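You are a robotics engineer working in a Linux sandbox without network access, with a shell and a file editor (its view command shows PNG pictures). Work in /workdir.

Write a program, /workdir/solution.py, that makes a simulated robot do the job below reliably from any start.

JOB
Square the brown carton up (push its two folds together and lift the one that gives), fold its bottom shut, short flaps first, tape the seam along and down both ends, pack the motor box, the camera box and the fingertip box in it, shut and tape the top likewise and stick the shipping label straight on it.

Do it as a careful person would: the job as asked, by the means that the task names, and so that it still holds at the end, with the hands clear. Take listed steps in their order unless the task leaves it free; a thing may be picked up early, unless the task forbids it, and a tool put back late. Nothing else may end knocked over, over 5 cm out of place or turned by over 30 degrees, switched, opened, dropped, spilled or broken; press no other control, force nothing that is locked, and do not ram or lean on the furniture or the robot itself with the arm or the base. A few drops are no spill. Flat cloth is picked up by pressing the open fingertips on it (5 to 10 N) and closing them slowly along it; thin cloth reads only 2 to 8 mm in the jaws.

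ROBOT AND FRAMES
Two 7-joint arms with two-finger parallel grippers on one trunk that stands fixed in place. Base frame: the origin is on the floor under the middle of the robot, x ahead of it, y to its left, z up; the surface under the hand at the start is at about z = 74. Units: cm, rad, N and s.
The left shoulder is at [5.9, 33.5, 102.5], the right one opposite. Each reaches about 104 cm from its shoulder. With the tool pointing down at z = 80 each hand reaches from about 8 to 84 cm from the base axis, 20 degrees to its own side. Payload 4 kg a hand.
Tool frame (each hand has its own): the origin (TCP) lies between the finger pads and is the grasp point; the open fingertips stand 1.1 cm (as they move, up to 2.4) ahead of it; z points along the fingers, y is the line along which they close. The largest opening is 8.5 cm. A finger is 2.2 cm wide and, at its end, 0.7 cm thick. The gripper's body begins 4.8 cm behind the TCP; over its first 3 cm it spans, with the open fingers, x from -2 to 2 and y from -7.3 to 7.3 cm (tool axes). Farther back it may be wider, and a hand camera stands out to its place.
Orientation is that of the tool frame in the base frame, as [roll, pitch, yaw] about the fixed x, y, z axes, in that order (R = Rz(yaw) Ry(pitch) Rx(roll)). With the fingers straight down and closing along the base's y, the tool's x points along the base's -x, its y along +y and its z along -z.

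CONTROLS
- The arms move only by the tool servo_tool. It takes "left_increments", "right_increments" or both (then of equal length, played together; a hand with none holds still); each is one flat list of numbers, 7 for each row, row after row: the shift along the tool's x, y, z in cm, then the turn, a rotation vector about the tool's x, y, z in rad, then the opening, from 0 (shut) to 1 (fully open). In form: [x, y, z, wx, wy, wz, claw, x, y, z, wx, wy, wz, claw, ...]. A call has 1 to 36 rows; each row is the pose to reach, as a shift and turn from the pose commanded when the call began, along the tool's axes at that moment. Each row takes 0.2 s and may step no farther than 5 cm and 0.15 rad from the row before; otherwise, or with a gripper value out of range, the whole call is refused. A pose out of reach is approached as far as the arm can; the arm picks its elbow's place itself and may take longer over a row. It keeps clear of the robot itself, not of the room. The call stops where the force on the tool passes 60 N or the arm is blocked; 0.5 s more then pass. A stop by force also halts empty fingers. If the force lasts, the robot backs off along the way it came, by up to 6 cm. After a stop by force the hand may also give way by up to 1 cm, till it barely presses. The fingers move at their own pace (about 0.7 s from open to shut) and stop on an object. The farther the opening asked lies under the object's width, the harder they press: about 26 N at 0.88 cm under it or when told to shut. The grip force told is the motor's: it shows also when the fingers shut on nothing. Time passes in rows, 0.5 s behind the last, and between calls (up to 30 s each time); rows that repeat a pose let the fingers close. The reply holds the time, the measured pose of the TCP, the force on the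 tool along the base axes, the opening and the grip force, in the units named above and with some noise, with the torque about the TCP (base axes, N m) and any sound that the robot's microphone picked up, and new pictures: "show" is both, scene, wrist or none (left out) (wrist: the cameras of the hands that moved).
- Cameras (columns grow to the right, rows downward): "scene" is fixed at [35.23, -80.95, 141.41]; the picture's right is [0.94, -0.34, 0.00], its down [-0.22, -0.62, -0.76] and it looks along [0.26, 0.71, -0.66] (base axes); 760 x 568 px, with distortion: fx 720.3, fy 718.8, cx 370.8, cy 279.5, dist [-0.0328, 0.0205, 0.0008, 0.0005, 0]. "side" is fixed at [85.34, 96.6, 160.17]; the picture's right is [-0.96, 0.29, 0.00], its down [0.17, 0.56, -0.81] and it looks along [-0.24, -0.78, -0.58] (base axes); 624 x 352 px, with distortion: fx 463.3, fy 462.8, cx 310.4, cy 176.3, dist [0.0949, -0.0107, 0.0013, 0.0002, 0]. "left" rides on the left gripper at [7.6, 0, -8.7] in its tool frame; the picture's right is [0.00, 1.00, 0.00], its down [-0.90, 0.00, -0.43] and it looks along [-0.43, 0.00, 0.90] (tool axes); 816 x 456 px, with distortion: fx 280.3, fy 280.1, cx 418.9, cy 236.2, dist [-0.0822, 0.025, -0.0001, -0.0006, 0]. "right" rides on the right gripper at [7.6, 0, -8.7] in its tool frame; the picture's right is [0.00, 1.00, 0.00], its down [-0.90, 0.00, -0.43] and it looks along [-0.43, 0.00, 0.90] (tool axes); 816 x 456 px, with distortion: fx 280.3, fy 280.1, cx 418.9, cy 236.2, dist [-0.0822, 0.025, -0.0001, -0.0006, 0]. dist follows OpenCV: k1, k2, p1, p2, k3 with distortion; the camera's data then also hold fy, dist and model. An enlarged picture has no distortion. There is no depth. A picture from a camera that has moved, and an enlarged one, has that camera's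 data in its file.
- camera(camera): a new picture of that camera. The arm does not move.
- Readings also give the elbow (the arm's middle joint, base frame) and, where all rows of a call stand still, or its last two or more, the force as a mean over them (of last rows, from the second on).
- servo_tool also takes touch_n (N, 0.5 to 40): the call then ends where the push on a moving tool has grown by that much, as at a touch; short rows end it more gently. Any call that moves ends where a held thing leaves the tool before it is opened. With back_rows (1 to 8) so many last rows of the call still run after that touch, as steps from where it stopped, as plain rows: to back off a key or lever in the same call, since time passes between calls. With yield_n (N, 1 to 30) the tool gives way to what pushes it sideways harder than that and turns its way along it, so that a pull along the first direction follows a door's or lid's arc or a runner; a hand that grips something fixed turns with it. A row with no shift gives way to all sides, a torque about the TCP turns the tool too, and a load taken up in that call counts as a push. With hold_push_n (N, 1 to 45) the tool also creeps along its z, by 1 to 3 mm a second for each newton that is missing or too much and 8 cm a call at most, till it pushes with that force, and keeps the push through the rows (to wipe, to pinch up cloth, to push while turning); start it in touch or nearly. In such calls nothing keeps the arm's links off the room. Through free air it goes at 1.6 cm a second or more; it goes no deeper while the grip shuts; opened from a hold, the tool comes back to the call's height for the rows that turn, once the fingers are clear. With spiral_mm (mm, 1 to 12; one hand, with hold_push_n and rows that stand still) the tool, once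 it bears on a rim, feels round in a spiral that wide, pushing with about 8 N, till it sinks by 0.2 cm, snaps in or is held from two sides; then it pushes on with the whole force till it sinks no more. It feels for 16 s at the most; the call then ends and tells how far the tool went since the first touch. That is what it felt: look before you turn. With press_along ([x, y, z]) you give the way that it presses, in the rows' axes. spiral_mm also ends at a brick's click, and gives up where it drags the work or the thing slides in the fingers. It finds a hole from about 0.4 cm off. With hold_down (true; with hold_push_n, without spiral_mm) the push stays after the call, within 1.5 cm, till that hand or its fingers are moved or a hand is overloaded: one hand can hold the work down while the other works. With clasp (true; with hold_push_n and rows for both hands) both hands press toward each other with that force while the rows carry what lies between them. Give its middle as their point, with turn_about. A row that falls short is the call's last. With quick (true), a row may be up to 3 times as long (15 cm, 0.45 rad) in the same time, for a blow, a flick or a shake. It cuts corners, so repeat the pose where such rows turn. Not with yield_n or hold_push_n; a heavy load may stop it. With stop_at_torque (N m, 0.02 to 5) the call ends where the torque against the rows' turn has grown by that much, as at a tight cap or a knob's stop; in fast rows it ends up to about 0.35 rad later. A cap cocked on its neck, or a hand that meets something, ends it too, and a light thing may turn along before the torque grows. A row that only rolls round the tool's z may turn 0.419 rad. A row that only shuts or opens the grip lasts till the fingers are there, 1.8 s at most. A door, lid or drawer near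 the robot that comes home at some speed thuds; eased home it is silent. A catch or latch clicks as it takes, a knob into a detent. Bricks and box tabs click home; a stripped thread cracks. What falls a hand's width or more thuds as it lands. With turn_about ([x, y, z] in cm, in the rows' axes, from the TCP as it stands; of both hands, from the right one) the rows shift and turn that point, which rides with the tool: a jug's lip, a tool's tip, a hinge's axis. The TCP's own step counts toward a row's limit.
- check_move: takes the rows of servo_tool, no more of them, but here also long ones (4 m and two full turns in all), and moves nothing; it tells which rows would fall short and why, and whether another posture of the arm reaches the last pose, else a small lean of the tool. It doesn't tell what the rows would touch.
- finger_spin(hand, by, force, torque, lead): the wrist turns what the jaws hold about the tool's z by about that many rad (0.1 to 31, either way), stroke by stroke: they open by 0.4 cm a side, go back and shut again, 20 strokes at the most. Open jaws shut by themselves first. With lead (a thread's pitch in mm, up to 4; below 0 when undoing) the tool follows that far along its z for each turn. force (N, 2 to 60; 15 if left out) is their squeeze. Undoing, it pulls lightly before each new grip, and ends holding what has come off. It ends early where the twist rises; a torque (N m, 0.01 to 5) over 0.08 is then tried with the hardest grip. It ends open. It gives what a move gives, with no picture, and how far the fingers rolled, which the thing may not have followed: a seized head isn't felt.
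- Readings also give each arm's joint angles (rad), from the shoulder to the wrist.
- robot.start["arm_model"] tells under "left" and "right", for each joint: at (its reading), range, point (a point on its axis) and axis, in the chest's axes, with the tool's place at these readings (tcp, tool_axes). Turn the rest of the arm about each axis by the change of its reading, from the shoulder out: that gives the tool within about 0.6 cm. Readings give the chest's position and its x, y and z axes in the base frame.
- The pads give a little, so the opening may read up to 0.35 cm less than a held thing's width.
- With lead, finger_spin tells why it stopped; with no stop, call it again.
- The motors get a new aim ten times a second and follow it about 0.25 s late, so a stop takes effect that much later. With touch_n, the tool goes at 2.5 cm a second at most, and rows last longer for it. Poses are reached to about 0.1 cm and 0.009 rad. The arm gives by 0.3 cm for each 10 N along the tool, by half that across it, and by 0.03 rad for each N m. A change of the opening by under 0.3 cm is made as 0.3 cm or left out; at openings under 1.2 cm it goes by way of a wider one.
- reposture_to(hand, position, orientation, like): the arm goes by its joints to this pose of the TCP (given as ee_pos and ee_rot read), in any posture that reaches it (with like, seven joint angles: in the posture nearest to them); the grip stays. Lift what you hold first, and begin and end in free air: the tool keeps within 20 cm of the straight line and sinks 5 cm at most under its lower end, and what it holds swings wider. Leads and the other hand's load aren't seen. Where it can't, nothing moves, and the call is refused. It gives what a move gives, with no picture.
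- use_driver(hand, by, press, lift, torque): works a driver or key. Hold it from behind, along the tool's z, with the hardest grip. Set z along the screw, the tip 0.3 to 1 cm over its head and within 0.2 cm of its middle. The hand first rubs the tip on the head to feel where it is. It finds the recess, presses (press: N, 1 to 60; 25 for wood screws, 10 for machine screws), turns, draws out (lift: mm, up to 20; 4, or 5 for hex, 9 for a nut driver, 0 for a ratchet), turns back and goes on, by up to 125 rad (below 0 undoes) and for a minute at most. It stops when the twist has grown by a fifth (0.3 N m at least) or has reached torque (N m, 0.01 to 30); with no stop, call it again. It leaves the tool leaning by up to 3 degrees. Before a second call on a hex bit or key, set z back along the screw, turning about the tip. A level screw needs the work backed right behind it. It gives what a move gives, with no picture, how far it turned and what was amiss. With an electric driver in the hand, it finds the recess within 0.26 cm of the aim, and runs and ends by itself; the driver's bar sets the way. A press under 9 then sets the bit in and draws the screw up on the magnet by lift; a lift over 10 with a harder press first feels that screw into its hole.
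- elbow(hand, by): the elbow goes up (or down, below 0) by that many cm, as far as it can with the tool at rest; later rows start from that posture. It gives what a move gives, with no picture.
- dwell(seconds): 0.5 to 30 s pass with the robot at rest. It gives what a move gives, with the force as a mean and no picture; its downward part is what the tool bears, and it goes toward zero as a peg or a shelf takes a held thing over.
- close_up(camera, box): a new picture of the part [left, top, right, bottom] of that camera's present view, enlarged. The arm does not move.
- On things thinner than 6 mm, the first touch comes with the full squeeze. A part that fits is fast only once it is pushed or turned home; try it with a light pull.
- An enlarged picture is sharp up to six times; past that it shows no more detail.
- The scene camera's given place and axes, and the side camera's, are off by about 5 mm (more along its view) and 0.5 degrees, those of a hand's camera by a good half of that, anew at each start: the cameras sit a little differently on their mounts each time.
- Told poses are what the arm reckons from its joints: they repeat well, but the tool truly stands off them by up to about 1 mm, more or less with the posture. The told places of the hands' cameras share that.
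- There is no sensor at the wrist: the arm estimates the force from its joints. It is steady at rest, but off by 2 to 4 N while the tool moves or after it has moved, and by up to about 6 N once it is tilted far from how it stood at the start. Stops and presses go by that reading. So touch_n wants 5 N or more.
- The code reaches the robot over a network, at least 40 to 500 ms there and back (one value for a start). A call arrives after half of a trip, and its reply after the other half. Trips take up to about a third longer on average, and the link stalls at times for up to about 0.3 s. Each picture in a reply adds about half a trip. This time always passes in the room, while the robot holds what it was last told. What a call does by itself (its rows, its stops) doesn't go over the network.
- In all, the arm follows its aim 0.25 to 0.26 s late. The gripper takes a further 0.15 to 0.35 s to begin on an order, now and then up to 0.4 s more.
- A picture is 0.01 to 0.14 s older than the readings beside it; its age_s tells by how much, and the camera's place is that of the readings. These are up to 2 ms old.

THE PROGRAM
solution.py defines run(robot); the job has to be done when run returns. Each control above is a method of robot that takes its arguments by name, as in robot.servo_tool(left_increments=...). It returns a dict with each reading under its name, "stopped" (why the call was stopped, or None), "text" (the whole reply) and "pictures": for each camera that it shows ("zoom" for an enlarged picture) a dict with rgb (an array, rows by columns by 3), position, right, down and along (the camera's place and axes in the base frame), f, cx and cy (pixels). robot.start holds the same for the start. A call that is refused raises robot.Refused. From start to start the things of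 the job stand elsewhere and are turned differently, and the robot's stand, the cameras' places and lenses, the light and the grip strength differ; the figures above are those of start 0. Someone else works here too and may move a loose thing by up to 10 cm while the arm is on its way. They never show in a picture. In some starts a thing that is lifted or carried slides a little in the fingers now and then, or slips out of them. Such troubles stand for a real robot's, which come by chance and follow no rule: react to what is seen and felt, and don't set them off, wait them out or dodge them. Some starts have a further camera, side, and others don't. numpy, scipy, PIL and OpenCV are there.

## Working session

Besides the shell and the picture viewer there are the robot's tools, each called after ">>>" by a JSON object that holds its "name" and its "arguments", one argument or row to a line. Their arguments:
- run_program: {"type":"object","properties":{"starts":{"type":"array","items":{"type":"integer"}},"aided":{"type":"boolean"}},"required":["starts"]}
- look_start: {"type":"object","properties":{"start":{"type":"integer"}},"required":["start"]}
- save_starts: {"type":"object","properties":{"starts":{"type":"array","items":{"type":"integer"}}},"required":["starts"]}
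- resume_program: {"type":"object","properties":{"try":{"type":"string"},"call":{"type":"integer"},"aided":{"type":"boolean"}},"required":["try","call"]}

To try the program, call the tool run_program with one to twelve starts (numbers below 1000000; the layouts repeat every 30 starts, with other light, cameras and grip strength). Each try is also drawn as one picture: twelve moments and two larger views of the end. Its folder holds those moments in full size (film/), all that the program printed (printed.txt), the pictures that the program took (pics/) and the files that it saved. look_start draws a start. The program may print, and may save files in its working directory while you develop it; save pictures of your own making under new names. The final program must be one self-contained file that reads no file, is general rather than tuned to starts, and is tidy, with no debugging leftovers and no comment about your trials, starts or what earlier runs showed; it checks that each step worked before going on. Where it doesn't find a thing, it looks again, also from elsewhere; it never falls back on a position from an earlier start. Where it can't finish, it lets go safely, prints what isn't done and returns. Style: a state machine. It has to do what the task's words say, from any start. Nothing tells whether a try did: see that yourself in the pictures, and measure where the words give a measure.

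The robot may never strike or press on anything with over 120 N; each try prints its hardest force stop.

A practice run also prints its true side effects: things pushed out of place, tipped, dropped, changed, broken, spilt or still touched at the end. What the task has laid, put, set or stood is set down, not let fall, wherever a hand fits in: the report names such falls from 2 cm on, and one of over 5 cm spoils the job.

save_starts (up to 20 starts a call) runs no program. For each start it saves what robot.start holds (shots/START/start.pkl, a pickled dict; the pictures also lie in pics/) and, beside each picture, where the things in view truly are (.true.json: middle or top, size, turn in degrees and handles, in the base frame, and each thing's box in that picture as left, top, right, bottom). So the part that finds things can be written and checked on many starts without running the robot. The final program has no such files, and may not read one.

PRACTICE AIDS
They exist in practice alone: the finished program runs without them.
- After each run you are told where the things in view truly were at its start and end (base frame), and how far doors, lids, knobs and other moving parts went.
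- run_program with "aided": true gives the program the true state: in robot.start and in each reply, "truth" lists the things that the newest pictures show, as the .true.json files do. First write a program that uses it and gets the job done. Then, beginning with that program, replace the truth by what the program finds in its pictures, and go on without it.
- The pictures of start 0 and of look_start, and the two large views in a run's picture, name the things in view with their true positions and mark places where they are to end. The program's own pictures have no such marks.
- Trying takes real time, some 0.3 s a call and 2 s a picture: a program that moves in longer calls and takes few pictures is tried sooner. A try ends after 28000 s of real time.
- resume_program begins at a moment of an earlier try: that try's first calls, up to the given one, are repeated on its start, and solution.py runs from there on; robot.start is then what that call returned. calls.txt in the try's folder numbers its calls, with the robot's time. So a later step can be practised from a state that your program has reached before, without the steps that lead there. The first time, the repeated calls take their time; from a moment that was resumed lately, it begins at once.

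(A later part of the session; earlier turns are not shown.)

```bash
cd /workdir && sed -n 400,800p parts/f_job.py; cat dev/harness.py
```

```text
        """Plans for the left hand at the near flap, the right one on the short flaps, and the right one at the far flap."""
        hold, nears = short_flap_hold(carton), long_flap_options("left", carton, 4, 95)
        plans = self.rig.plan_both({"left": [(cost, path[:2] + path[1:8]) for cost, path in nears],
                                    "right": [(0, hold + [opened(hold[-1], 0.62)] * 5 + [opened(hold[0], 0.62)])]}, self.around())
        far = self.rig.plan("right", long_flap_options("right", carton, 5, 95, (1, -1)), self.around(), beside=plans["left"].balls[-1])
        return {"near": plans["left"]._replace(path=nears[plans["left"].index][1]), "hold": plans["right"], "far": far}

    def fold_top(self):
        """The right hand holds the short flaps down while the left folds and pins the near flap; then it folds the far one."""
        if self.visits["fold_top"] > 1 and self.flaps_folded():
            self.finished("shut the top")
            return "fetch_gun"
        self.make_room(self.top_plans)
        rig, carton = self.rig, self.carton
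        near, hold, far = self.top_plans(carton).values()
        self.start({"left": near, "right": hold})
        rig.play({"left": near.path[1:2], "right": hold.path[1:2]})
        rig.play({"right": hold.path[2:3]}, cm=1, rest=1)
        rig.grip("right", 0.62)
        rig.play({"left": near.path[2:8]}, cm=1.3, rest=1)
        self.carton = carton._replace(short=90, near=90)
        rig.release({"right": hold.path[-1:]}, cm=2)
        if not rig.travel("right", far, self.everything()):
            raise Trouble("the right hand finds no way behind the far flap")
        rig.play({"right": far.path[:2]})
        rig.play({"right": far.path[2:8]}, cm=1.3)
        rig.wait(2)
        self.carton = carton._replace(short=70, near=50, far=50)
        rig.play({"left": near.path[8:], "right": far.path[8:]}, cm=2)
        return "fold_top"

    # Taping

    def gun_options(self, grip, opening):
        down = holding_gun(*frame_of(self.places["gun"], GUN_LEVEL), grip, opening)
        return [(0, [above(down, 16), above(down, 5), down])]

    def fetch_gun(self):
        rig = self.rig
        self.make_room(self.taping_plans)
        self.look_for("gun")
        plan = rig.plan("right", self.gun_options(GUN_GRIP, 0.7), self.everything("gun"))
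        rig.begin({"right": plan}, self.everything())
        known = self.places["gun"]
        rig.play({"right": plan.path[1:2]})
        if not self.see("gun", [self.snap("right")]) or moved(known, self.places["gun"]):
            raise Trouble("the tape gun has been moved")
        path = self.gun_options(GUN_GRIP, 0.7)[0][1]
        rig.play({"right": path[1:]}, cm=1.5, rest=1)
        if not 1.3 < rig.grip("right", 0) < 2.6:
            rig.grip("right", 0.7)
            raise Trouble("the tape gun's handle is not in the jaws")
        self.held["right"], self.grip, rig.load["right"] = "gun", GUN_GRIP, gun_load(GUN_GRIP)
        rig.move({"right": [opened(above(path[-1], 22), 0)]}, cm=3)
        return "tape"

    def measure_grip(self):
        """Measures how the gun sits in the jaws; False if it is gone."""
        rig = self.rig
        view, pose = self.snap("right", load_hidden=False), rig.pose("right")
        if rig.width("right") < 1:
            del self.held["right"]
            rig.load["right"] = NO_LOAD
            return False

        def shape_of(grip):
            p, R = hand_on_gun(grip)
            return placed(GUN_SHAPE, pose.p - pose.R @ R.T @ p, pose.R @ R.T)

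        self.grip = Match([view], shape_of).fit(self.grip, {"along": 0.8, "high": 0.3, "lean": 4}, 4, hold=200)
        rig.load["right"] = gun_load(self.grip)
        return True

    def tape(self):
        """Lays one strip up the right end, along the seam and down the left end, while the left hand holds the carton."""
        rig = self.rig
        if not self.measure_grip():
            return "fetch_gun"
        carton = self.carton
        gun, ahead, beside, behind = self.taping_plans(carton, self.grip).values()
        rig.begin({"left": ahead, "right": gun}, self.everything())
        self.confirm("left")
        if not self.measure_grip():
            return "fetch_gun"
        first, middle, last, cut = (taping(carton, way, self.grip) for way in (TAPE_START, TAPE_MIDDLE, TAPE_END, TAPE_CUT))
        self.hold_down(ahead)
        self.carton = carton._replace(short=90, near=90, far=90)
        rig.play({"right": first[:2]}, cm=3)
        rig.play({"right": first[2:]}, cm=1)
        self.hold_down(beside, instead_of=ahead)
        rig.play({"right": middle}, cm=1.5)
        self.hold_down(behind, instead_of=beside)
        rig.play({"right": last}, cm=0.7, rest=1)
        rig.play({"right": cut[:2]}, rad=0.04)
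        rig.play({"right": cut[2:3]}, cm=1)
        rig.play({"right": cut[3:]}, cm=3)
        rig.release({"left": behind.path[:1]}, cm=2)
        return "return_gun"

    def hold_down(self, plan, instead_of=None):
        rig = self.rig
        if instead_of:
            rig.release({"left": [above(instead_of.path[-1], 7)]}, cm=2)
            rig.grip("left", 0)
            if not rig.travel("left", plan, self.everything()):
                raise Trouble("the left hand finds no way to its next hold")
        rig.play({"left": plan.path[:1]}, rest=2)
        rig.play({"left": plan.path[1:2]}, cm=2.5)
        rig.play({"left": plan.path[2:]}, cm=0.6, rest=1)

    def taping_plans(self, carton, grip=GUN_GRIP):
        """Plans for the gun, and for the left hand's three holds."""
        rig, blocks, first = self.rig, self.around("gun"), 3 * (len(TAPE_START) - 1)
        guns = rig.rate("right", [(0, taping(carton, TAPE_START + TAPE_MIDDLE + TAPE_END + TAPE_CUT, grip))], blocks, gun_load(grip))
        stretches = np.s_[first::-6], np.s_[first:first + 4], np.s_[first + 3::6]
        ways = []
        for gun in guns[:6:2]:
            plans = {"gun": gun}
            for (name, hold), stretch in zip(TAPE_HOLDS.items(), stretches):
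                found = rig.rate("left", hold_options(carton, **hold), blocks, beside=np.vstack(gun.balls[stretch]), tried=10)
                if not found:
                    break
                plans[name] = found[0]
            else:
                ways.append((sum(plan.cost for plan in plans.values()), plans))
                if ways[-1][0] < 9:
                    break
        if not ways:
            raise Trouble("the arms have no way to tape the carton")
        return min(ways, key=lambda way: way[0])[1]

    def return_gun(self):
        rig = self.rig
        if self.held.get("right") == "gun" and self.measure_grip():
            down = self.gun_options(self.grip, 0)[0][1][-1]
            plan = rig.plan("right", [(0, [above(down, 18), down])], self.everything())
            rig.begin({"right": plan}, self.everything())
            if self.measure_grip():
                down = self.gun_options(self.grip, 0)[0][1][-1]
                rig.play({"right": [above(down, 2)]}, cm=3)
                rig.move({"right": [above(down, -0.05)]}, cm=0.5, rest=1)
                rig.grip("right", 0.7)
                del self.held["right"]
                rig.load["right"] = NO_LOAD
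                rig.release({"right": [above(rig.aim["right"], 16)]})
        return "check_tape"

    def check_tape(self):
        """The flaps must stay shut, and the tape must show along the seam and down both ends."""
        views = self.watch(near=12, far=12)
        if min(self.carton.near, self.carton.far) < 76:
            return "fetch_gun"
        self.carton = self.carton._replace(near=90, far=90)
        if tape_shows(views, self.carton) is None:
            ends = {hand: self.carton.at(SIDE[hand] * HALF_U, up=2) for hand in HANDS}
            views += self.look({hand: sights(ends[hand], self.carton.yaw + SIDE[hand] * 100, 40, 30) for hand in HANDS})
        if not tape_shows(views, self.carton):
            return "fetch_gun"
        if self.carton.sealed:
            self.finished("tape the top")
            return "take_label"
        self.carton = self.carton._replace(sealed=True, short=0, near=0, far=0)
        self.finished("tape the bottom")
        self.look_round()
        return "turn"

    # Packing

    def pick_options(self, name, holds):
        """Options for holds (lean, offset) on a box from either end; the index of an option is twice that of its hold."""
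        place, options = self.places[name], []
        for (lean, offset), turn in product(holds, (0, 180)):
            down = holding_box(name, place._replace(yaw=place.yaw + turn), lean, offset, 1.8)
            options.append((abs(offset) / 1.5 + abs(lean) / 30, [above(down, 14), above(down, 7), down]))
        return options

    def pick_plans(self, hand, name, holds):
        """The best plan to pick a box up for each hold that can be had."""
        plans = self.rig.rate(hand, self.pick_options(name, holds), self.everything(name), tried=2 * len(holds))
        return {holds[plan.index // 2]: plan for plan in reversed(plans)}

    def slot_plans(self, hand, name, holds, carton):
        """The best plan to set a box into its slot, and its place there, for each hold that allows it."""
        (u, choices), options, ends = SLOTS[name], [], []
        for (lean, offset), v, turn in product(holds, choices, (0, 180)):
            place = Place(*carton.at(u, v)[:2], carton.yaw + turn)
            down = holding_box(name, place, lean, offset, 0.9, CARTON_FLOOR)
            options.append((0, [above(down, 21.5), above(down, 10), above(down, 1.2), down]))
            ends.append(((lean, offset), place))
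        inside = [above_floor for other, place in self.packed.items() for above_floor in blocks_of(other, place)]
        walls = [solid for k, solid in enumerate(carton.blocks()) if not 4 <= k < 8]
        plans = self.rig.rate(hand, options, self.around(name) + walls + inside, tried=len(options))
        return {ends[plan.index][0]: (plan, ends[plan.index][1]) for plan in reversed(plans)}

    def packing_plans(self, carton):
        """Plans for the left hand, which is nearest to the boxes, at the slots that are hardest to reach."""
        plans = {}
        for name in ("motor box", "camera box"):
            ways = [plan for plan, _ in self.slot_plans("left", name, [(0, 0), (13, 0)], carton).values()]
            plans[name] = min(ways, key=lambda plan: plan.cost, default=Plan(6, None, None, None, None))
        return plans

    def pack(self):
        """Packs the next box; one that no hand can take straight to its slot is first set down in a better place."""
        name = next((name for name in BOXES if name not in self.packed), None)
        if name is None:
            return "fold_short"
        if self.packed or self.visits["pack"] > 1:
            self.watch()
        self.look_for(name)
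        holds, ways = list(product((0, 7, 13), (0, 1.2, -1.2))), []
        for hand in HANDS:
            picks, slots = self.pick_plans(hand, name, holds), self.slot_plans(hand, name, holds, self.carton)
            ways += [(picks[hold].cost + slots[hold][0].cost, hand, hold, picks[hold]) for hold in holds if hold in picks and hold in slots]
        cost, hand, hold, plan = min(ways, key=lambda way: way[0], default=(99, None, None, None))
        if cost > 11 + 4 * self.visits[name]:
            self.visits[name] += 1
            return self.hand_over(name)
        self.pick(hand, name, hold, plan)
        return "stow"

    def pick(self, hand, name, hold, plan):
        rig, known = self.rig, self.places[name]
        rig.begin({hand: plan}, self.everything())
        rig.play({hand: plan.path[1:2]})
        if not self.see(name, [self.snap(hand)]) or moved(known, self.places[name], 180):
            raise Trouble(f"the {name} has been moved")
        down = min((path[-1] for _, path in self.pick_options(name, [hold])), key=lambda pose: np.linalg.norm(pose.R - plan.path[-1].R))
        rig.play({hand: [above(down, 4)]})
        rig.play({hand: [down]}, cm=1, touch_n=14)
        if abs(rig.grip(hand, 0) - BOXES[name][1]) > 0.6:
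            rig.grip(hand, down.opening)
            raise Trouble(f"the {name} is not in the jaws")
        self.held[hand], self.grip, rig.load[hand] = name, hold, box_load(name, *hold)
        rig.move({hand: [opened(above(down, 14), 0)]}, cm=3)

    def still_holds(self, hand):
        """Whether the box is still in the jaws; if not, it is looked for on the bench again."""
        if self.rig.width(hand) < BOXES[self.held[hand]][1] - 1:
            del self.held[hand]
            self.rig.load[hand] = NO_LOAD
        return hand in self.held

    def set_down(self, hand, plan):
        """Lowers the held box along a plan till it touches, lets go and leaves the same way."""
        rig, path = self.rig, plan.path
        rig.move({hand: [opened(pose, 0) for pose in path[:-1]]}, cm=2.5)
        if not self.still_holds(hand):
            raise Trouble("a box has slipped from the jaws")
        rig.move({hand: [opened(above(path[-1], -0.4), 0)]}, cm=0.4, touch_n=7)
        if rig.pose(hand).p[2] > path[-1].p[2] + 2:
            raise Trouble("a box has met something on its way down")
        rig.grip(hand, path[-1].opening)
        del self.held[hand]
        rig.load[hand] = NO_LOAD
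        rig.release({hand: path[-2::-1]}, cm=3)

    def stow(self):
        """Sets the held box into its slot and looks that it lies there."""
        hand, name = next(iter(self.held.items()), (None, None))
        if not name or not self.still_holds(hand):
            return "pack"
        plan, place = self.slot_plans(hand, name, [self.grip], self.carton).get(self.grip, (None, None))
        if plan is None:
            raise Trouble(f"the {name} cannot be brought to its slot")
        self.rig.begin({hand: plan}, self.everything(), settle=False)
        self.confirm(OTHER[hand], hand)
        self.set_down(hand, plan)
        self.places[name] = place
        if self.lies_inside(name, [self.snap(hand)]) or self.lies_inside(name, self.look({hand: sights(self.carton.centre, 180, 78, 42)})):
            self.finished(f"pack the {name}")
        return "pack"

    def lies_inside(self, name, views):
        place = spot(name, views, raised=CARTON_FLOOR)
        if place and np.all(np.abs((frame_of(place, 0)[0] - self.carton.centre) @ yawed(self.carton.yaw))[:2] < [HALF_V - 1, HALF_U - 1]):
            self.packed[name] = place
            del self.places[name]
        return name in self.packed

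    def hand_over(self, name):
        """Moves a box to a free spot near the carton, where either hand can take it."""
        rig, (length, _, _) = self.rig, BOXES[name]
        holds = list(product((0, 18, -18, 35, -35), np.array([0, 0.5, -0.5, 1, -1]) * (length / 2 - 1.5)))
        ways = [(plan.cost, hand, hold, plan) for hand in HANDS for hold, plan in self.pick_plans(hand, name, holds).items()]
        if not ways:
            raise Trouble(f"no hand can take the {name}")
        _, hand, hold, plan = min(ways, key=lambda way: way[0])
        blocks, spots = self.everything(name), []
        for x, y, yaw in product(np.arange(self.bench.front + 6, 64, 3), np.arange(-6, 24, 3), range(0, 360, 45)):
            place = Place(x, y, yaw)
            spots.append((place, holding_box(name, place, 7, 0, 1.8)))
        gaps = gap_to_blocks(hand_balls(*(np.array(field) for field in zip(*(pose for _, pose in spots)))), blocks)
        gaps = np.minimum(gaps, gap_to_blocks(np.array([[[*place[:2], TABLE + 2, length / 2 + 1]] for place, _ in spots]), blocks))
        reach = np.array([max(np.linalg.norm(pose.p - arm.shoulder) for arm in rig.arms.values()) for _, pose in spots])
        costs = crowding(gaps, 4) + np.maximum(reach - 60, 0) / 3
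        order = np.argsort(costs)[:40]
        downs = [holding_box(name, spots[k][0], *hold, 1.4) for k in order]
        put = rig.plan(hand, [(costs[k], [above(down, 14), above(down, 1.2), down]) for k, down in zip(order, downs)], blocks)
        self.pick(hand, name, hold, plan)
        rig.begin({hand: put}, blocks, settle=False)
        self.places[name] = spots[order[put.index]][0]
        self.set_down(hand, put)
        return "pack"

    # Labelling

    def label_place(self):
        """The middle of the label's place, on the far flap, and the way that the label points from the left hand."""
        return self.carton.at(v=3.6, up=SHUT_TOP + 0.05), -self.carton.u

    def take_label(self):
        """Pinches the label's overhanging end and peels it off the feeder."""
        rig, known = self.rig, self.look_for("label")
        holds = list(product((0, 15, -15, 30, -30), (1, -1)))
        takes = rig.rate("left", [(abs(turn) / 20, label_taking(known, turn, camera)) for turn, camera in holds], self.everything("label", "feeder"))
        lays = rig.rate("left", [(0, label_laying(*self.label_place(), *hold)) for hold in holds], self.around())
        costs = {plan.index: plan.cost for plan in reversed(lays)}
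        plan = min((plan for plan in takes if plan.index in costs), key=lambda plan: plan.cost + costs[plan.index], default=None)
        if plan is None:
            raise Trouble("the left hand has no way to the label")
        rig.begin({"left": plan}, self.everything())
        if not self.see("label", [self.snap("left")]) or moved(known, self.places["label"]):
            raise Trouble("the label has been moved")
        path = label_taking(known, *holds[plan.index])
        rig.play({"left": path[1:2]}, cm=3)
        rig.play({"left": path[2:3]}, cm=1)
        rig.grip("left", 0)
        rig.play({"left": path[3:4]}, cm=0.4, rad=0.04)
        rig.play({"left": path[4:5]}, cm=0.5)
        rig.play({"left": path[5:]}, cm=1.2, rest=2)
        if rig.width("left") < 0.02:
            raise Trouble("the label is not in the jaws")
        del self.places["label"]
        self.held["left"], self.grip = "label", holds[plan.index]
        tips = path[-1].p + path[-1].R[:, 2] * finger_reach(0)
        rig.load["left"] = np.array([[*((tips + yawed(known.yaw) @ [5, aside, -4] - path[-1].p) @ path[-1].R), 4] for aside in (-2.5, 2.5)])
        return "lay_label"

    def lay_label(self):
        """Lays the label down from its far end, which the right hand presses while the left one lets go."""
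        rig, (middle, way) = self.rig, self.label_place()
        lay = rig.plan("left", [(0, label_laying(middle, way, *self.grip))], self.around())
        press = rig.plan("right", press_options([middle + way * 3.7], way), self.around(), beside=np.vstack(lay.balls[::3]))
        rig.begin({"left": lay, "right": press}, self.everything())
        self.confirm("right")
        rig.play({"left": lay.path[1:2]}, cm=2, rest=2)
        rig.play({"left": lay.path[2:5]}, cm=0.6, rest=1)
        rig.play({"right": press.path[1:2]})
        rig.play({"right": press.path[2:3]}, cm=0.4, rest=2)
        rig.grip("left", 0.25)
        del self.held["left"]
        rig.load["left"] = NO_LOAD
        rig.release({"left": lay.path[5:6]}, cm=0.5)
        rig.play({"left": lay.path[6:]})
        rig.release({"right": press.path[3:]}, cm=2)
        return "press_label"

    def press_label(self):
        """Presses the label down all along, and looks that it lies straight on the shut carton."""
        rig, (middle, way) = self.rig, self.label_place()
        plan = rig.plan("right", press_options([middle + way * along for along in (3.7, 0, -3.7)], way), self.around())
        rig.begin({"right": plan}, self.everything())
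        rig.play({"right": plan.path[1:2]})
        rig.play({"right": plan.path[2:-1]}, cm=0.6)
        rig.play({"right": plan.path[-1:]})
        views = self.look({hand: sights(middle, SIDE[hand] * 120, 65, 34) for hand in HANDS})
        label = label_on(views, self.carton)
        if label is None or abs(wrap(label.yaw - self.carton.yaw - 90, 180)) > 8:
            print("The label does not lie straight on the carton.")
        else:
            self.finished("stick the label on")
        return None


def run(robot):
    Job(robot).run()


# ---- dev harness
import sys, traceback, time
RESUME = None
_LOG = []
def print(*a):
    _LOG.append(' '.join(str(x) for x in a))
    with open('log.txt', 'a') as f: f.write(_LOG[-1] + '\n')
def _r(x, n=1): return np.round(np.array(x, float), n).tolist()
class Spy:
    def __init__(s, robot, n=0):
        s.r, s.start, s.Refused, s.n, s.truth, s.pics, s.clock = robot, dict(robot.start), robot.Refused, n, {}, 0, 0
    def __getattr__(s, name):
        def call(**k):
            who = [f.name + ':%d' % (f.lineno - getattr(Job, f.name).__code__.co_firstlineno) for f in traceback.extract_stack() if f.name in _STATES]
            try: r = getattr(s.r, name)(**k)
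            except s.Refused as e:
                print('   REFUSED', name, str(e)[:200]); raise
            s.n += 1; s.clock = r.get('clock', s.clock)
            for t in r.get('truth') or []: s.truth[t['name']] = t
            if name == 'camera':
                s.pics += 1; print('  #%d pic%d %s' % (s.n, s.pics, k['camera']))
            else:
                hs = [h for h in HANDS if h + '_increments' in k or k.get('hand') == h]
                heard = [l for l in r['text'].split('\n') if l.startswith('heard')]
                print('  #%d %.0fs %s %s' % (s.n, r['clock'], who[-1] if who else '', 'S' if name == 'servo_tool' else name[:4]),
                      *['%s%s F%s w%.2f' % (h[0], _r(r[h + '_ee_pos']), _r(r[h + '_force'], 0), r[h + '_gripper_width']) for h in hs],
                      *heard, ('STOP ' + r['stopped'][:150]) if r['stopped'] else '')
            return r
        return call
_STATES = {'survey', 'place_flat', 'open_up', 'square', 'turn', 'fold_short', 'fold_bottom', 'fold_top', 'fetch_gun', 'tape', 'return_gun', 'check_tape',
           'pack', 'stow', 'take_label', 'lay_label', 'press_label', 'carry', 'pick', 'set_down', 'hand_over', 'back_off', 'let_go', 'watch', 'look_for', 'look_round'}
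_STATES = {n for n in _STATES if hasattr(Job, n)}
_MAIN = _STATES - {'carry', 'pick', 'set_down', 'hand_over', 'back_off', 'let_go', 'watch', 'look_for', 'look_round'}
def _short(t): return '%s(%s)' % (type(t).__name__, ' '.join('%.1f' % v for v in t)) if t is not None else None
def _truth_carton(spy):
    T = spy.truth; out = []
    for n, t in T.items():
        if n.startswith('brown carton ') and 'now' in t: out.append(''.join(w[0] for w in n.split()[2:]) + ':%.0f' % t['now'])
    c = [np.array(T[n]['centre']) for n in ('brown carton', 'brown carton back wall') if n in T]
    return (_r(np.mean(c, 0)) if len(c) == 2 else '?'), _r(T['brown carton']['yaw'] + 90) if 'brown carton' in T else '', ' '.join(sorted(out))
def _hook(job, spy):
    np.set_printoptions(precision=6, threshold=10 ** 6, linewidth=10 ** 6)
    def wrap_state(name):
        f = getattr(job, name)
        def g(*a, **k):
            if sys._getframe(1).f_code.co_name == 'run':
                st = {k_: v for k_, v in job.__dict__.items() if k_ != 'rig' and not callable(v)}
                st['visits'] = Counter(st['visits']); st['visits'][name] -= 1
                rig = dict(aim=job.rig.aim, load=job.rig.load, reading={k_: v for k_, v in job.rig.reading.items() if k_ not in ('pictures', 'truth', 'text', 'arm_model')})
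                open('state_%03d_%s.txt' % (spy.n, name), 'w').write(repr(dict(job=st, rig=rig, n=spy.n, state=name, start={k_: spy.start[k_] for k_ in ('arm_model', 'chest position', 'chest axes')})))
                print('== %s  call %d  t %.0f  cpu %.0f' % (name, spy.n, spy.clock, time.process_time()))
            return f(*a, **k)
        setattr(job, name, g)
    for name in _MAIN: wrap_state(name)
    def after(name, say):
        f = getattr(job, name, None)
        def g(*a, **k):
            spy.truth = {} if name == 'watch' else spy.truth
            try: r = f(*a, **k)
            except Trouble:
                print('  >', name, 'TROUBLE', say(None, *a)); raise
            print('  >', name, say(r, *a)); return r
        if f: setattr(job, name, g)
    names = {'gun': 'red tape gun', 'label': 'shipping label'}
    def seen(r, n, *a):
        t = spy.truth.get(names.get(n, n))
        return '%s %s %s true %s' % (n, r, _short(job.places.get(n) or job.packed.get(n)), t and (_r(t['centre']), t['yaw']))
    after('watch', lambda r, *a: '%s true %s' % (_short(job.carton), _truth_carton(spy)))
    after('see', seen); after('lies_inside', seen)
    after('station', lambda r, *a: _short(r)); after('measure_grip', lambda r, *a: '%s %s' % (r, _short(job.grip)))
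    after('confirm', lambda r, *a: '')
    fit, agree = Match.fit, Match.agreement
    def agreement(m, state):
        a = agree(m, state); print('  > agreement %.2f %s' % (a, _short(state))); return a
    Match.agreement = agreement
    travel = job.rig.travel
    def tr(hand, plan, blocks):
        if len(plan.path) > 1: print('  > plan %s #%d cost %.1f' % (hand, plan.index, plan.cost))
        return travel(hand, plan, blocks)
    job.rig.travel = tr
    for fn in _WATCHED:
        def wrapf(f, fn=fn):
            def g(*a, **k):
                r = f(*a, **k); print('  >', fn, _r(r, 2) if isinstance(r, np.ndarray) else r.front if isinstance(r, Bench) else _short(r) if isinstance(r, tuple) else r); return r
            return g
        if fn in globals(): globals()[fn] = wrapf(globals()[fn])
    snap = job.snap
    def sn(*a, **k):
        v = snap(*a, **k); np.save('balls_%03d.npy' % spy.pics, v.robot_balls); return v
    job.snap = sn
_WATCHED = ('tape_contrasts', 'label_on', 'find_bench', 'find_flat_carton', 'tape_shows')
def run(robot):
    spy = Spy(robot); state = 'survey'
    if RESUME:
        S = eval(RESUME, {**globals(), 'array': lambda x, shape=None, dtype=float: np.array(x, dtype).reshape(shape or np.shape(x)), 'float64': np.float64, 'nan': np.nan}); spy.n = S['n']; state = S['state']
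        spy.start = {**S['rig']['reading'], **S['start']}
    job = Job(spy)
    if RESUME:
        job.__dict__.update(S['job']); job.rig.aim, job.rig.load = S['rig']['aim'], S['rig']['load']; job.troubles = Counter()
    _hook(job, spy)
    if STOP_AT:
        def stop(): raise SystemExit
        setattr(job, STOP_AT, stop)
    try: job.run(state)
    except SystemExit: print('stopped for dev')
    except Exception: print(traceback.format_exc())
    sys.stdout.write('\n'.join([l[:110] for l in _LOG if not l.startswith((' ', '=='))][-5:])[-420:] + '\n')
STOP_AT = None
```

```bash
cd /workdir && cat dev/lg.sh; cat dev/state.py; ls runs/041_start0 | grep state | tr '\n' ' '; dev/lg.sh 041_start0 205 300 all | cut -c1-200
```

```text
#!/bin/bash
# dev/lg.sh run from_call to_call [all] : compact log
awk -v a=$2 -v b=$3 '{ if (match($0,/#[0-9]+ /) && $1 ~ /^#/) n=substr($1,2)+0; if ($1=="==") n=$4+0; if (n>=a && n<=b) print }' /workdir/runs/$1/log.txt | if [ -z "$4" ]; then grep -v " repo .*w[0-9.]* $\| pic[0-9]\|> agreement\|> confirm $"; else cat; fi | sed 's/\.0\b//g; s/, /,/g; s/ -0\b/ 0/g; s/stopped in row/row/' | cut -c1-${W:-200}
# offline access to a run: J=job_at(run,call), V=views(run,[pic numbers],job)
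import sys; _argv=sys.argv; __name__='m'
exec(open('/workdir/dev/mock.py').read())
def rundir(run): return run if run.startswith('/') else '/workdir/runs/'+run
def load_state(run,call=None):
    fs=sorted(glob.glob(rundir(run)+'/state_*.txt')); f=fs[-1] if call is None else [f for f in fs if int(f.split('_')[-0+[i for i,p in enumerate(f.split('_')) if p.endswith('/state')][0]+1])<=call][-1]
    return eval(open(f).read(),{**globals(),'array':lambda x,shape=None,dtype=float:np.array(x,dtype).reshape(shape or np.shape(x)),'float64':np.float64,'nan':np.nan})
def job_at(run,call=None):
    S=load_state(run,call); m=Mock({**S['rig']['reading'],**S['start']}); job=MockJob(m,0,0)
    job.__dict__.update(S['job']); job.rig.aim,job.rig.load=S['rig']['aim'],S['rig']['load']; job.troubles=Counter(); job.state=S['state']; return job
def picfiles(run): return [f for f in sorted(glob.glob(rundir(run)+'/pics/*.png')) if not os.path.basename(f).startswith('000')]
def views(run,nums,job):
    F=picfiles(run); out=[]
    for n in nums:
        f=F[n-1]; hand='left' if 'left' in os.path.basename(f) else 'right'
        v=View(pic(f),np.load(rundir(run)+'/balls_%03d.npy'%n)); v.calibrate(job.mounts[hand],job.gains[hand]); out.append(v)
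    return out
def overlay(v,shape,scale=1):
    im=cv2.resize(v.rgb[:,:,::-1].copy(),None,fx=scale,fy=scale)
    for _,solids in shape:
        for o in v.outlines(np.asarray(solids)): cv2.polylines(im,[cv2.convexHull(np.clip(o*scale,-3000,3000).astype(np.int32))],True,(0,255,0),1)
    return im
state_000_survey.txt state_015_place_flat.txt state_024_place_flat.txt state_028_open_up.txt state_039_square.txt state_055_square.txt state_073_square.txt state_091_square.txt state_097_turn.txt state_111_turn.txt state_115_fold_short.txt state_126_fold_short.txt state_130_fold_bottom.txt state_139_fold_bottom.txt state_145_fetch_gun.txt state_154_tape.txt state_191_return_gun.txt state_204_check_tape.txt state_212_turn.txt state_228_turn.txt state_247_turn.txt state_251_pack.txt state_261_stow.txt state_268_stow.txt state_277_pack.txt state_291_stow.txt state_301_stow.txt state_309_pack.txt state_328_pack.txt state_347_pack.txt state_366_pack.txt state_385_pack.txt state_403_pack.txt state_421_pack.txt state_439_pack.txt state_456_pack.txt state_474_pack.txt state_491_pack.txt state_508_pack.txt state_525_pack.txt state_543_pack.txt   #205 547s watch:3 repo l[38.4,2.3,109.9] F[-1,2,2] w8.53 
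  #206 552s watch:3 repo r[44.8,-38.2,113.4] F[1,-0,-1] w5.96 
  #207 pic50 left
  #208 pic51 right
  > agreement 0.95 Carton(50.2 -18.7 15.4 90 90 90 90 84.4 0)
  > watch Carton(50.2 -18.7 15.4 90 90 90 90 84.4 0) true ([50.2,-18.6,88.2],16,'bbf:90 bw:91 fbf:90 ftf:1 lbf:95 ltf:13 lw:89 rbf:94 rtf:-0 rw:89')
  > tape_contrasts [0.7,0.73,0.62,0.62,0.62,0.62,0.59,0.59,0.56,0.67,0.68]
  > tape_shows True
  > tape_contrasts [0.7,0.73,0.62,0.62,0.62,0.62,0.59,0.59,0.56,0.67,0.68]
  > tape_shows True
  #209 556s look_round:4 repo l[42,30.1,105.5] F[-1,-1,2] w8.53 
  #210 pic52 left
  > agreement 0.99 Place(65.7 15.8 6.5)
  > see label True Place(65.7 15.8 6.5) true ([65.6,15.8,81.5],-83)
  > agreement 0.76 Place(42.6 14.4 91.5)
  > see motor box True Place(42.6 14.4 91.5) true ([42.6,14.5,76],-87)
  > agreement 0.98 Place(43.2 29.3 147.4)
  > see camera box True Place(43.2 29.3 147.4) true ([43.2,29.3,75.7],-32)
  > agreement 0.90 Place(45.2 21.2 10.8)
  > see fingertip box True Place(45.2 21.2 10.8) true ([45.1,21.2,75.5],11)
  #211 559s look_round:4 repo r[45.9,-60.4,107.3] F[1,3,-1] w5.96 
  #212 pic53 right
  > agreement 0.96 Place(55.7 -54.8 9.2)
  > see gun True Place(55.7 -54.8 9.2) true ([55.7,-54.7,76.9],10)
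== turn  call 212  t 559  cpu 72
  #213 563s watch:3 repo l[38.1,2.1,109.9] F[-0,2,1] w8.53 
  #214 564s watch:3 repo r[44.7,-38.4,113.4] F[1,-1,1] w5.96 
  #215 pic54 left
  #216 pic55 right
  > agreement 0.95 Carton(50.2 -18.6 15.1 90 90 0 0 0 1)
  > watch Carton(50.2 -18.6 15.1 90 90 0 0 0 1) true ([50.2,-18.6,88.2],16,'bbf:90 bw:91 fbf:90 ftf:1 lbf:95 ltf:13 lw:89 rbf:94 rtf:-0 rw:89')
  > station Carton(48 -18 16 0 90 0 0 0 1)
  > plan left #20 cost 1.4
  #217 574s carry:2 repo l[55.5,-4.4,131.8] F[-3,-1,5] w8.53 
  #218 578s carry:2 repo l[47,-2.2,101.7] F[-3,0,4] w8.53 
  > plan right #0 cost 0.8
  #219 584s carry:2 repo r[54.7,-34.6,102.3] F[-1,-0,1] w5.96 
  #220 585s carry:2 S l[46.8,-2.4,101.8] F[-2,1,3] w4.24 r[54.7,-34.7,102.3] F[1,-1,1] w4.28 
  #221 pic56 left
  #222 pic57 right
  > confirm 
  #223 587s carry:3 S l[47,-2.9,88.7] F[-2,0,3] w4.24 r[54.5,-34.2,89.4] F[0,-2,3] w4.28 
  #224 589s carry:4 S l[47.8,-5.5,88.7] F[-5,14,4] w4.28 r[53.8,-31.8,89.4] F[4,-11,-2] w4.28 
  #225 595s carry:6 S l[43.8,-5.3,85] F[-2,9,2] w4.28 r[50.6,-31.4,84.2] F[4,-9,-1] w4.32 
  #226 596s carry:7 S l[43.8,-5.5,84.5] F[-6,10,9] w4.36 r[50.6,-31.6,83.4] F[4,-11,1] w4.32 
  #227 598s carry:8 S l[43.1,-2.7,84.5] F[-2,1,0] w4.24 r[51.3,-33.9,83.6] F[-1,2,-4] w4.28 
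  #228 599s carry:9 S l[42.9,-2.2,97.6] F[-1,0,1] w4.24 r[51.4,-34.4,96.6] F[1,0,-2] w4.28 
== turn  call 228  t 599  cpu 76
  #229 605s watch:3 repo l[42.7,1.8,108.6] F[-1,-1,0] w4.24 
  #230 608s watch:3 repo r[42.7,-37.8,108.5] F[-1,0,-2] w4.28 
  #231 pic58 left
  #232 pic59 right
  > agreement 0.97 Carton(48.1 -18.2 16.2 0 90 0 0 0 1)
  > watch Carton(48.1 -18.2 16.2 0 90 0 0 0 1) true ([47.9,-18.1,83.4],16,'bbf:90 btf:-8 bw:91 fbf:90 lbf:94 ltf:13 lw:89 rbf:93 rtf:-0 rw:89')
  > station Carton(50 -18 16 -90 90 0 0 0 1)
  > plan left #20 cost 1.2
  #233 640s carry:2 repo l[44.4,-2,96.9] F[-2,1,4] w4.24 
  > plan right #8 cost 3.8
  #234 644s carry:2 repo r[60.3,-67.7,105.5] F[2,0,-2] w4.28 
  #235 648s carry:2 repo r[81.8,-64.2,121.6] F[0,1,-2] w4.28 
  #236 651s carry:2 repo r[79.1,-35.7,114.8] F[2,-2,-1] w4.28 
  #237 654s carry:2 repo r[53,-34.3,97] F[-0,0,0] w4.28 
  #238 655s carry:2 S l[44.4,-1.9,96.9] F[-2,2,4] w4.24 r[53,-34.3,96.9] F[-0,1,-1] w4.28 
  #239 pic60 left
  #240 pic61 right
  > confirm 
  #241 657s carry:3 S l[44.5,-2.4,83.9] F[-0,2,4] w4.24 r[52.8,-33.9,83.9] F[-0,-0,0] w4.28 
  #242 659s carry:4 S l[45.4,-5,83.9] F[-5,13,4] w4.32 r[52.1,-31.4,84] F[2,-11,0] w4.28 
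  #243 664s carry:6 S l[46,-5.2,80.8] F[-4,10,2] w4.28 r[53.3,-31.4,80] F[3,-9,-2] w4.32 
  #244 666s carry:7 S l[46,-5.3,80.3] F[-7,10,8] w4.36 r[53.3,-31.4,79.4] F[2,-11,5] w4.40 
  #245 667s carry:8 S l[45.5,-3.8,80.2] F[-1,0,2] w4.24 r[53.6,-32.7,79.3] F[-1,3,-1] w4.28 STOP row 4 (right hand): the held thing left the tool; the commanded pose is now the measured one
  #246 668s carry:8 S l[45.1,-2.7,80.3] F[-1,1,1] w4.24 r[54,-33.9,79.5] F[0,2,-2] w4.28 
  #247 670s carry:9 S l[45,-2.2,93.3] F[-1,1,1] w4.24 r[54.2,-34.3,92.4] F[0,1,-2] w4.28 
== turn  call 247  t 670  cpu 104
  #248 676s watch:3 repo l[44.7,1.8,104.4] F[-1,2,0] w4.24 
  #249 680s watch:3 repo r[50.4,-42.1,100.9] F[1,0,-2] w4.28 
  #250 pic62 left
  #251 pic63 right
  > agreement 0.95 Carton(49.4 -18.3 17.8 -90 90 0 0 0 1)
  > watch Carton(49.4 -18.3 17.8 -90 90 0 0 0 1) true ([50,-18,79.2],16,'bbf:90 btf:-8 bw:91 fbf:90 ftf:1 lbf:93 ltf:13 lw:89 rbf:92 rtf:-0 rw:89')
== pack  call 251  t 680  cpu 105
  #252 686s look_for:5 repo l[39,21.7,97] F[1,0,0] w4.24 
  #253 pic64 left
  > agreement 0.85 Place(42.9 14.5 93)
  > see motor box True Place(42.9 14.5 93) true ([42.6,14.5,76],-87)
  > plan left #13 cost 0.6
  #254 690s pick:2 repo l[42.9,14.5,91.7] F[0,1,1] w4.24 
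  #255 692s pick:2 S l[42.9,14.5,91.8] F[1,1,0] w6.36 
  #256 694s pick:3 S l[42.9,14.5,84.8] F[-1,1,1] w6.36 
  #257 pic65 left
  > agreement 0.82 Place(42.9 14.6 92.6)
  > see motor box True Place(42.9 14.6 92.6) true ([42.6,14.5,76],-87)
  #258 695s pick:7 S l[42.8,14.5,81.7] F[0,2,0] w6.36 
  #259 697s pick:8 S l[42.9,14.5,77.8] F[-0,2,2] w6.36 
  #260 698s pick:9 S l[42.8,14.5,77.8] F[-0,2,2] w4.48 
  #261 701s pick:13 S l[42.8,14.5,91.7] F[2,1,-2] w4.48 
== stow  call 261  t 701  cpu 107
  > plan left #1 cost 2.8
  #262 702s stow:8 repo l[51,12.9,98.4] F[-1,-1,-1] w4.48 
  #263 704s stow:8 repo l[56.3,-6.2,105.3] F[-1,4,-1] w4.48 
  #264 706s stow:8 repo l[52.2,-13.9,99.9] F[-2,2,-1] w4.48 
  #265 pic66 right
  #266 pic67 left
  > confirm TROUBLE 
stow: the carton has been moved
  #267 710s back_off:8 S l[51.7,-14,110.9] F[-0,1,-2] w4.48 
  #268 712s back_off:8 S r[50.4,-43.7,110.3] F[1,-1,-2] w4.28 
== stow  call 268  t 712  cpu 107
  > plan left #1 cost 2.8
   REFUSED reposture_to it found no way there; nothing moved
  #269 714s stow:8 repo l[53.7,-16.7,108.4] F[-2,2,-1] w4.48 
  #270 716s stow:8 repo l[52.2,-15.9,100.1] F[0,1,-1] w4.48 
  #271 pic68 right
  #272 pic69 left
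  > confirm 
  #273 719s set_down:3 S l[52.1,-16.1,79.7] F[-2,2,0] w4.48 
  #274 721s set_down:6 S l[52.1,-16,78.6] F[-2,2,4] w4.48 STOP row 4 (left hand): the force on the tool changed by as much as was asked; the commanded pose now lies on the row's line,as far along as t
  #275 722s set_down:9 S l[52.1,-16,78.6] F[-1,1,3] w5.45 
  #276 724s set_down:12 S l[52.2,-15.9,100] F[-0,2,-1] w5.45 
  #277 pic70 left
  > lies_inside motor box True Place(52.5 -16.5 20) true ([52.2,-16.3,76.7],-162)
== pack  call 277  t 724  cpu 107
  #278 729s watch:3 repo l[43.6,-0.7,104.4] F[-1,-1,2] w5.45 
  #279 730s watch:3 repo r[50.6,-44.3,100.9] F[2,1,1] w4.28 
  #280 pic71 left
  #281 pic72 right
  > agreement 0.94 Carton(49.3 -18.3 18.1 -90 90 0 0 0 1)
  > watch Carton(49.3 -18.3 18.1 -90 90 0 0 0 1) true ([50,-18,79.2],16,'bbf:90 btf:-8 bw:91 ftf:1 lbf:90 ltf:13 lw:89 rbf:91 rtf:-0 rw:89')
  #282 733s look_for:5 repo l[39.4,36.7,96.9] F[-1,1,2] w5.45 
  #283 pic73 left
  > agreement 0.98 Place(43.4 29.3 148.1)
  > see camera box True Place(43.4 29.3 148.1) true ([43.2,29.3,75.7],-32)
  > plan left #13 cost 1
  #284 741s pick:2 repo l[43.4,29.3,91.3] F[-0,2,1] w5.45 
  #285 742s pick:2 S l[43.3,29.3,91.2] F[-0,2,-1] w6.84 
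  #286 744s pick:3 S l[43.3,29.3,84.1] F[-2,2,1] w6.84 
  #287 pic74 left
  > agreement 0.96 Place(43.1 29.5 148.1)
  > see camera box True Place(43.1 29.5 148.1) true ([43.2,29.3,75.7],-32)
  #288 745s pick:7 S l[43,29.4,81.1] F[0,2,-1] w6.84 
  #289 747s pick:8 S l[43,29.5,77.1] F[1,1,1] w6.84 
  #290 749s pick:9 S l[43,29.5,77.2] F[1,0,1] w5.00 
  #291 751s pick:13 S l[43,29.4,91.1] F[-2,1,-1] w5.00 
== stow  call 291  t 751  cpu 109
  > plan left #0 cost 4
  #292 754s stow:8 repo l[70,1.8,119.2] F[-3,2,0] w5.00 
   REFUSED reposture_to it found no way there; nothing moved
   REFUSED reposture_to it found no way there; nothing moved
  #293 756s stow:8 repo l[74.7,-3.6,129.6] F[-1,0,2] w5.00 
  #294 758s stow:8 repo l[76.4,-4.8,136] F[-3,-0,3] w5.00 
  #295 761s stow:8 repo l[72.2,-6.1,129.9] F[-1,0,0] w5.00 
  #296 764s stow:8 repo l[44.3,-16.5,99.5] F[0,2,-0] w5.00 
  #297 pic75 right
  #298 pic76 left
  > confirm TROUBLE 
stow: the carton has been moved
  #299 766s back_off:8 S l[44.6,-16.3,105.9] F[-0,1,0] w5.00 
  #300 768s back_off:8 S l[44.7,-16.3,105.7] F[-0,1,-0] w5.00 
```

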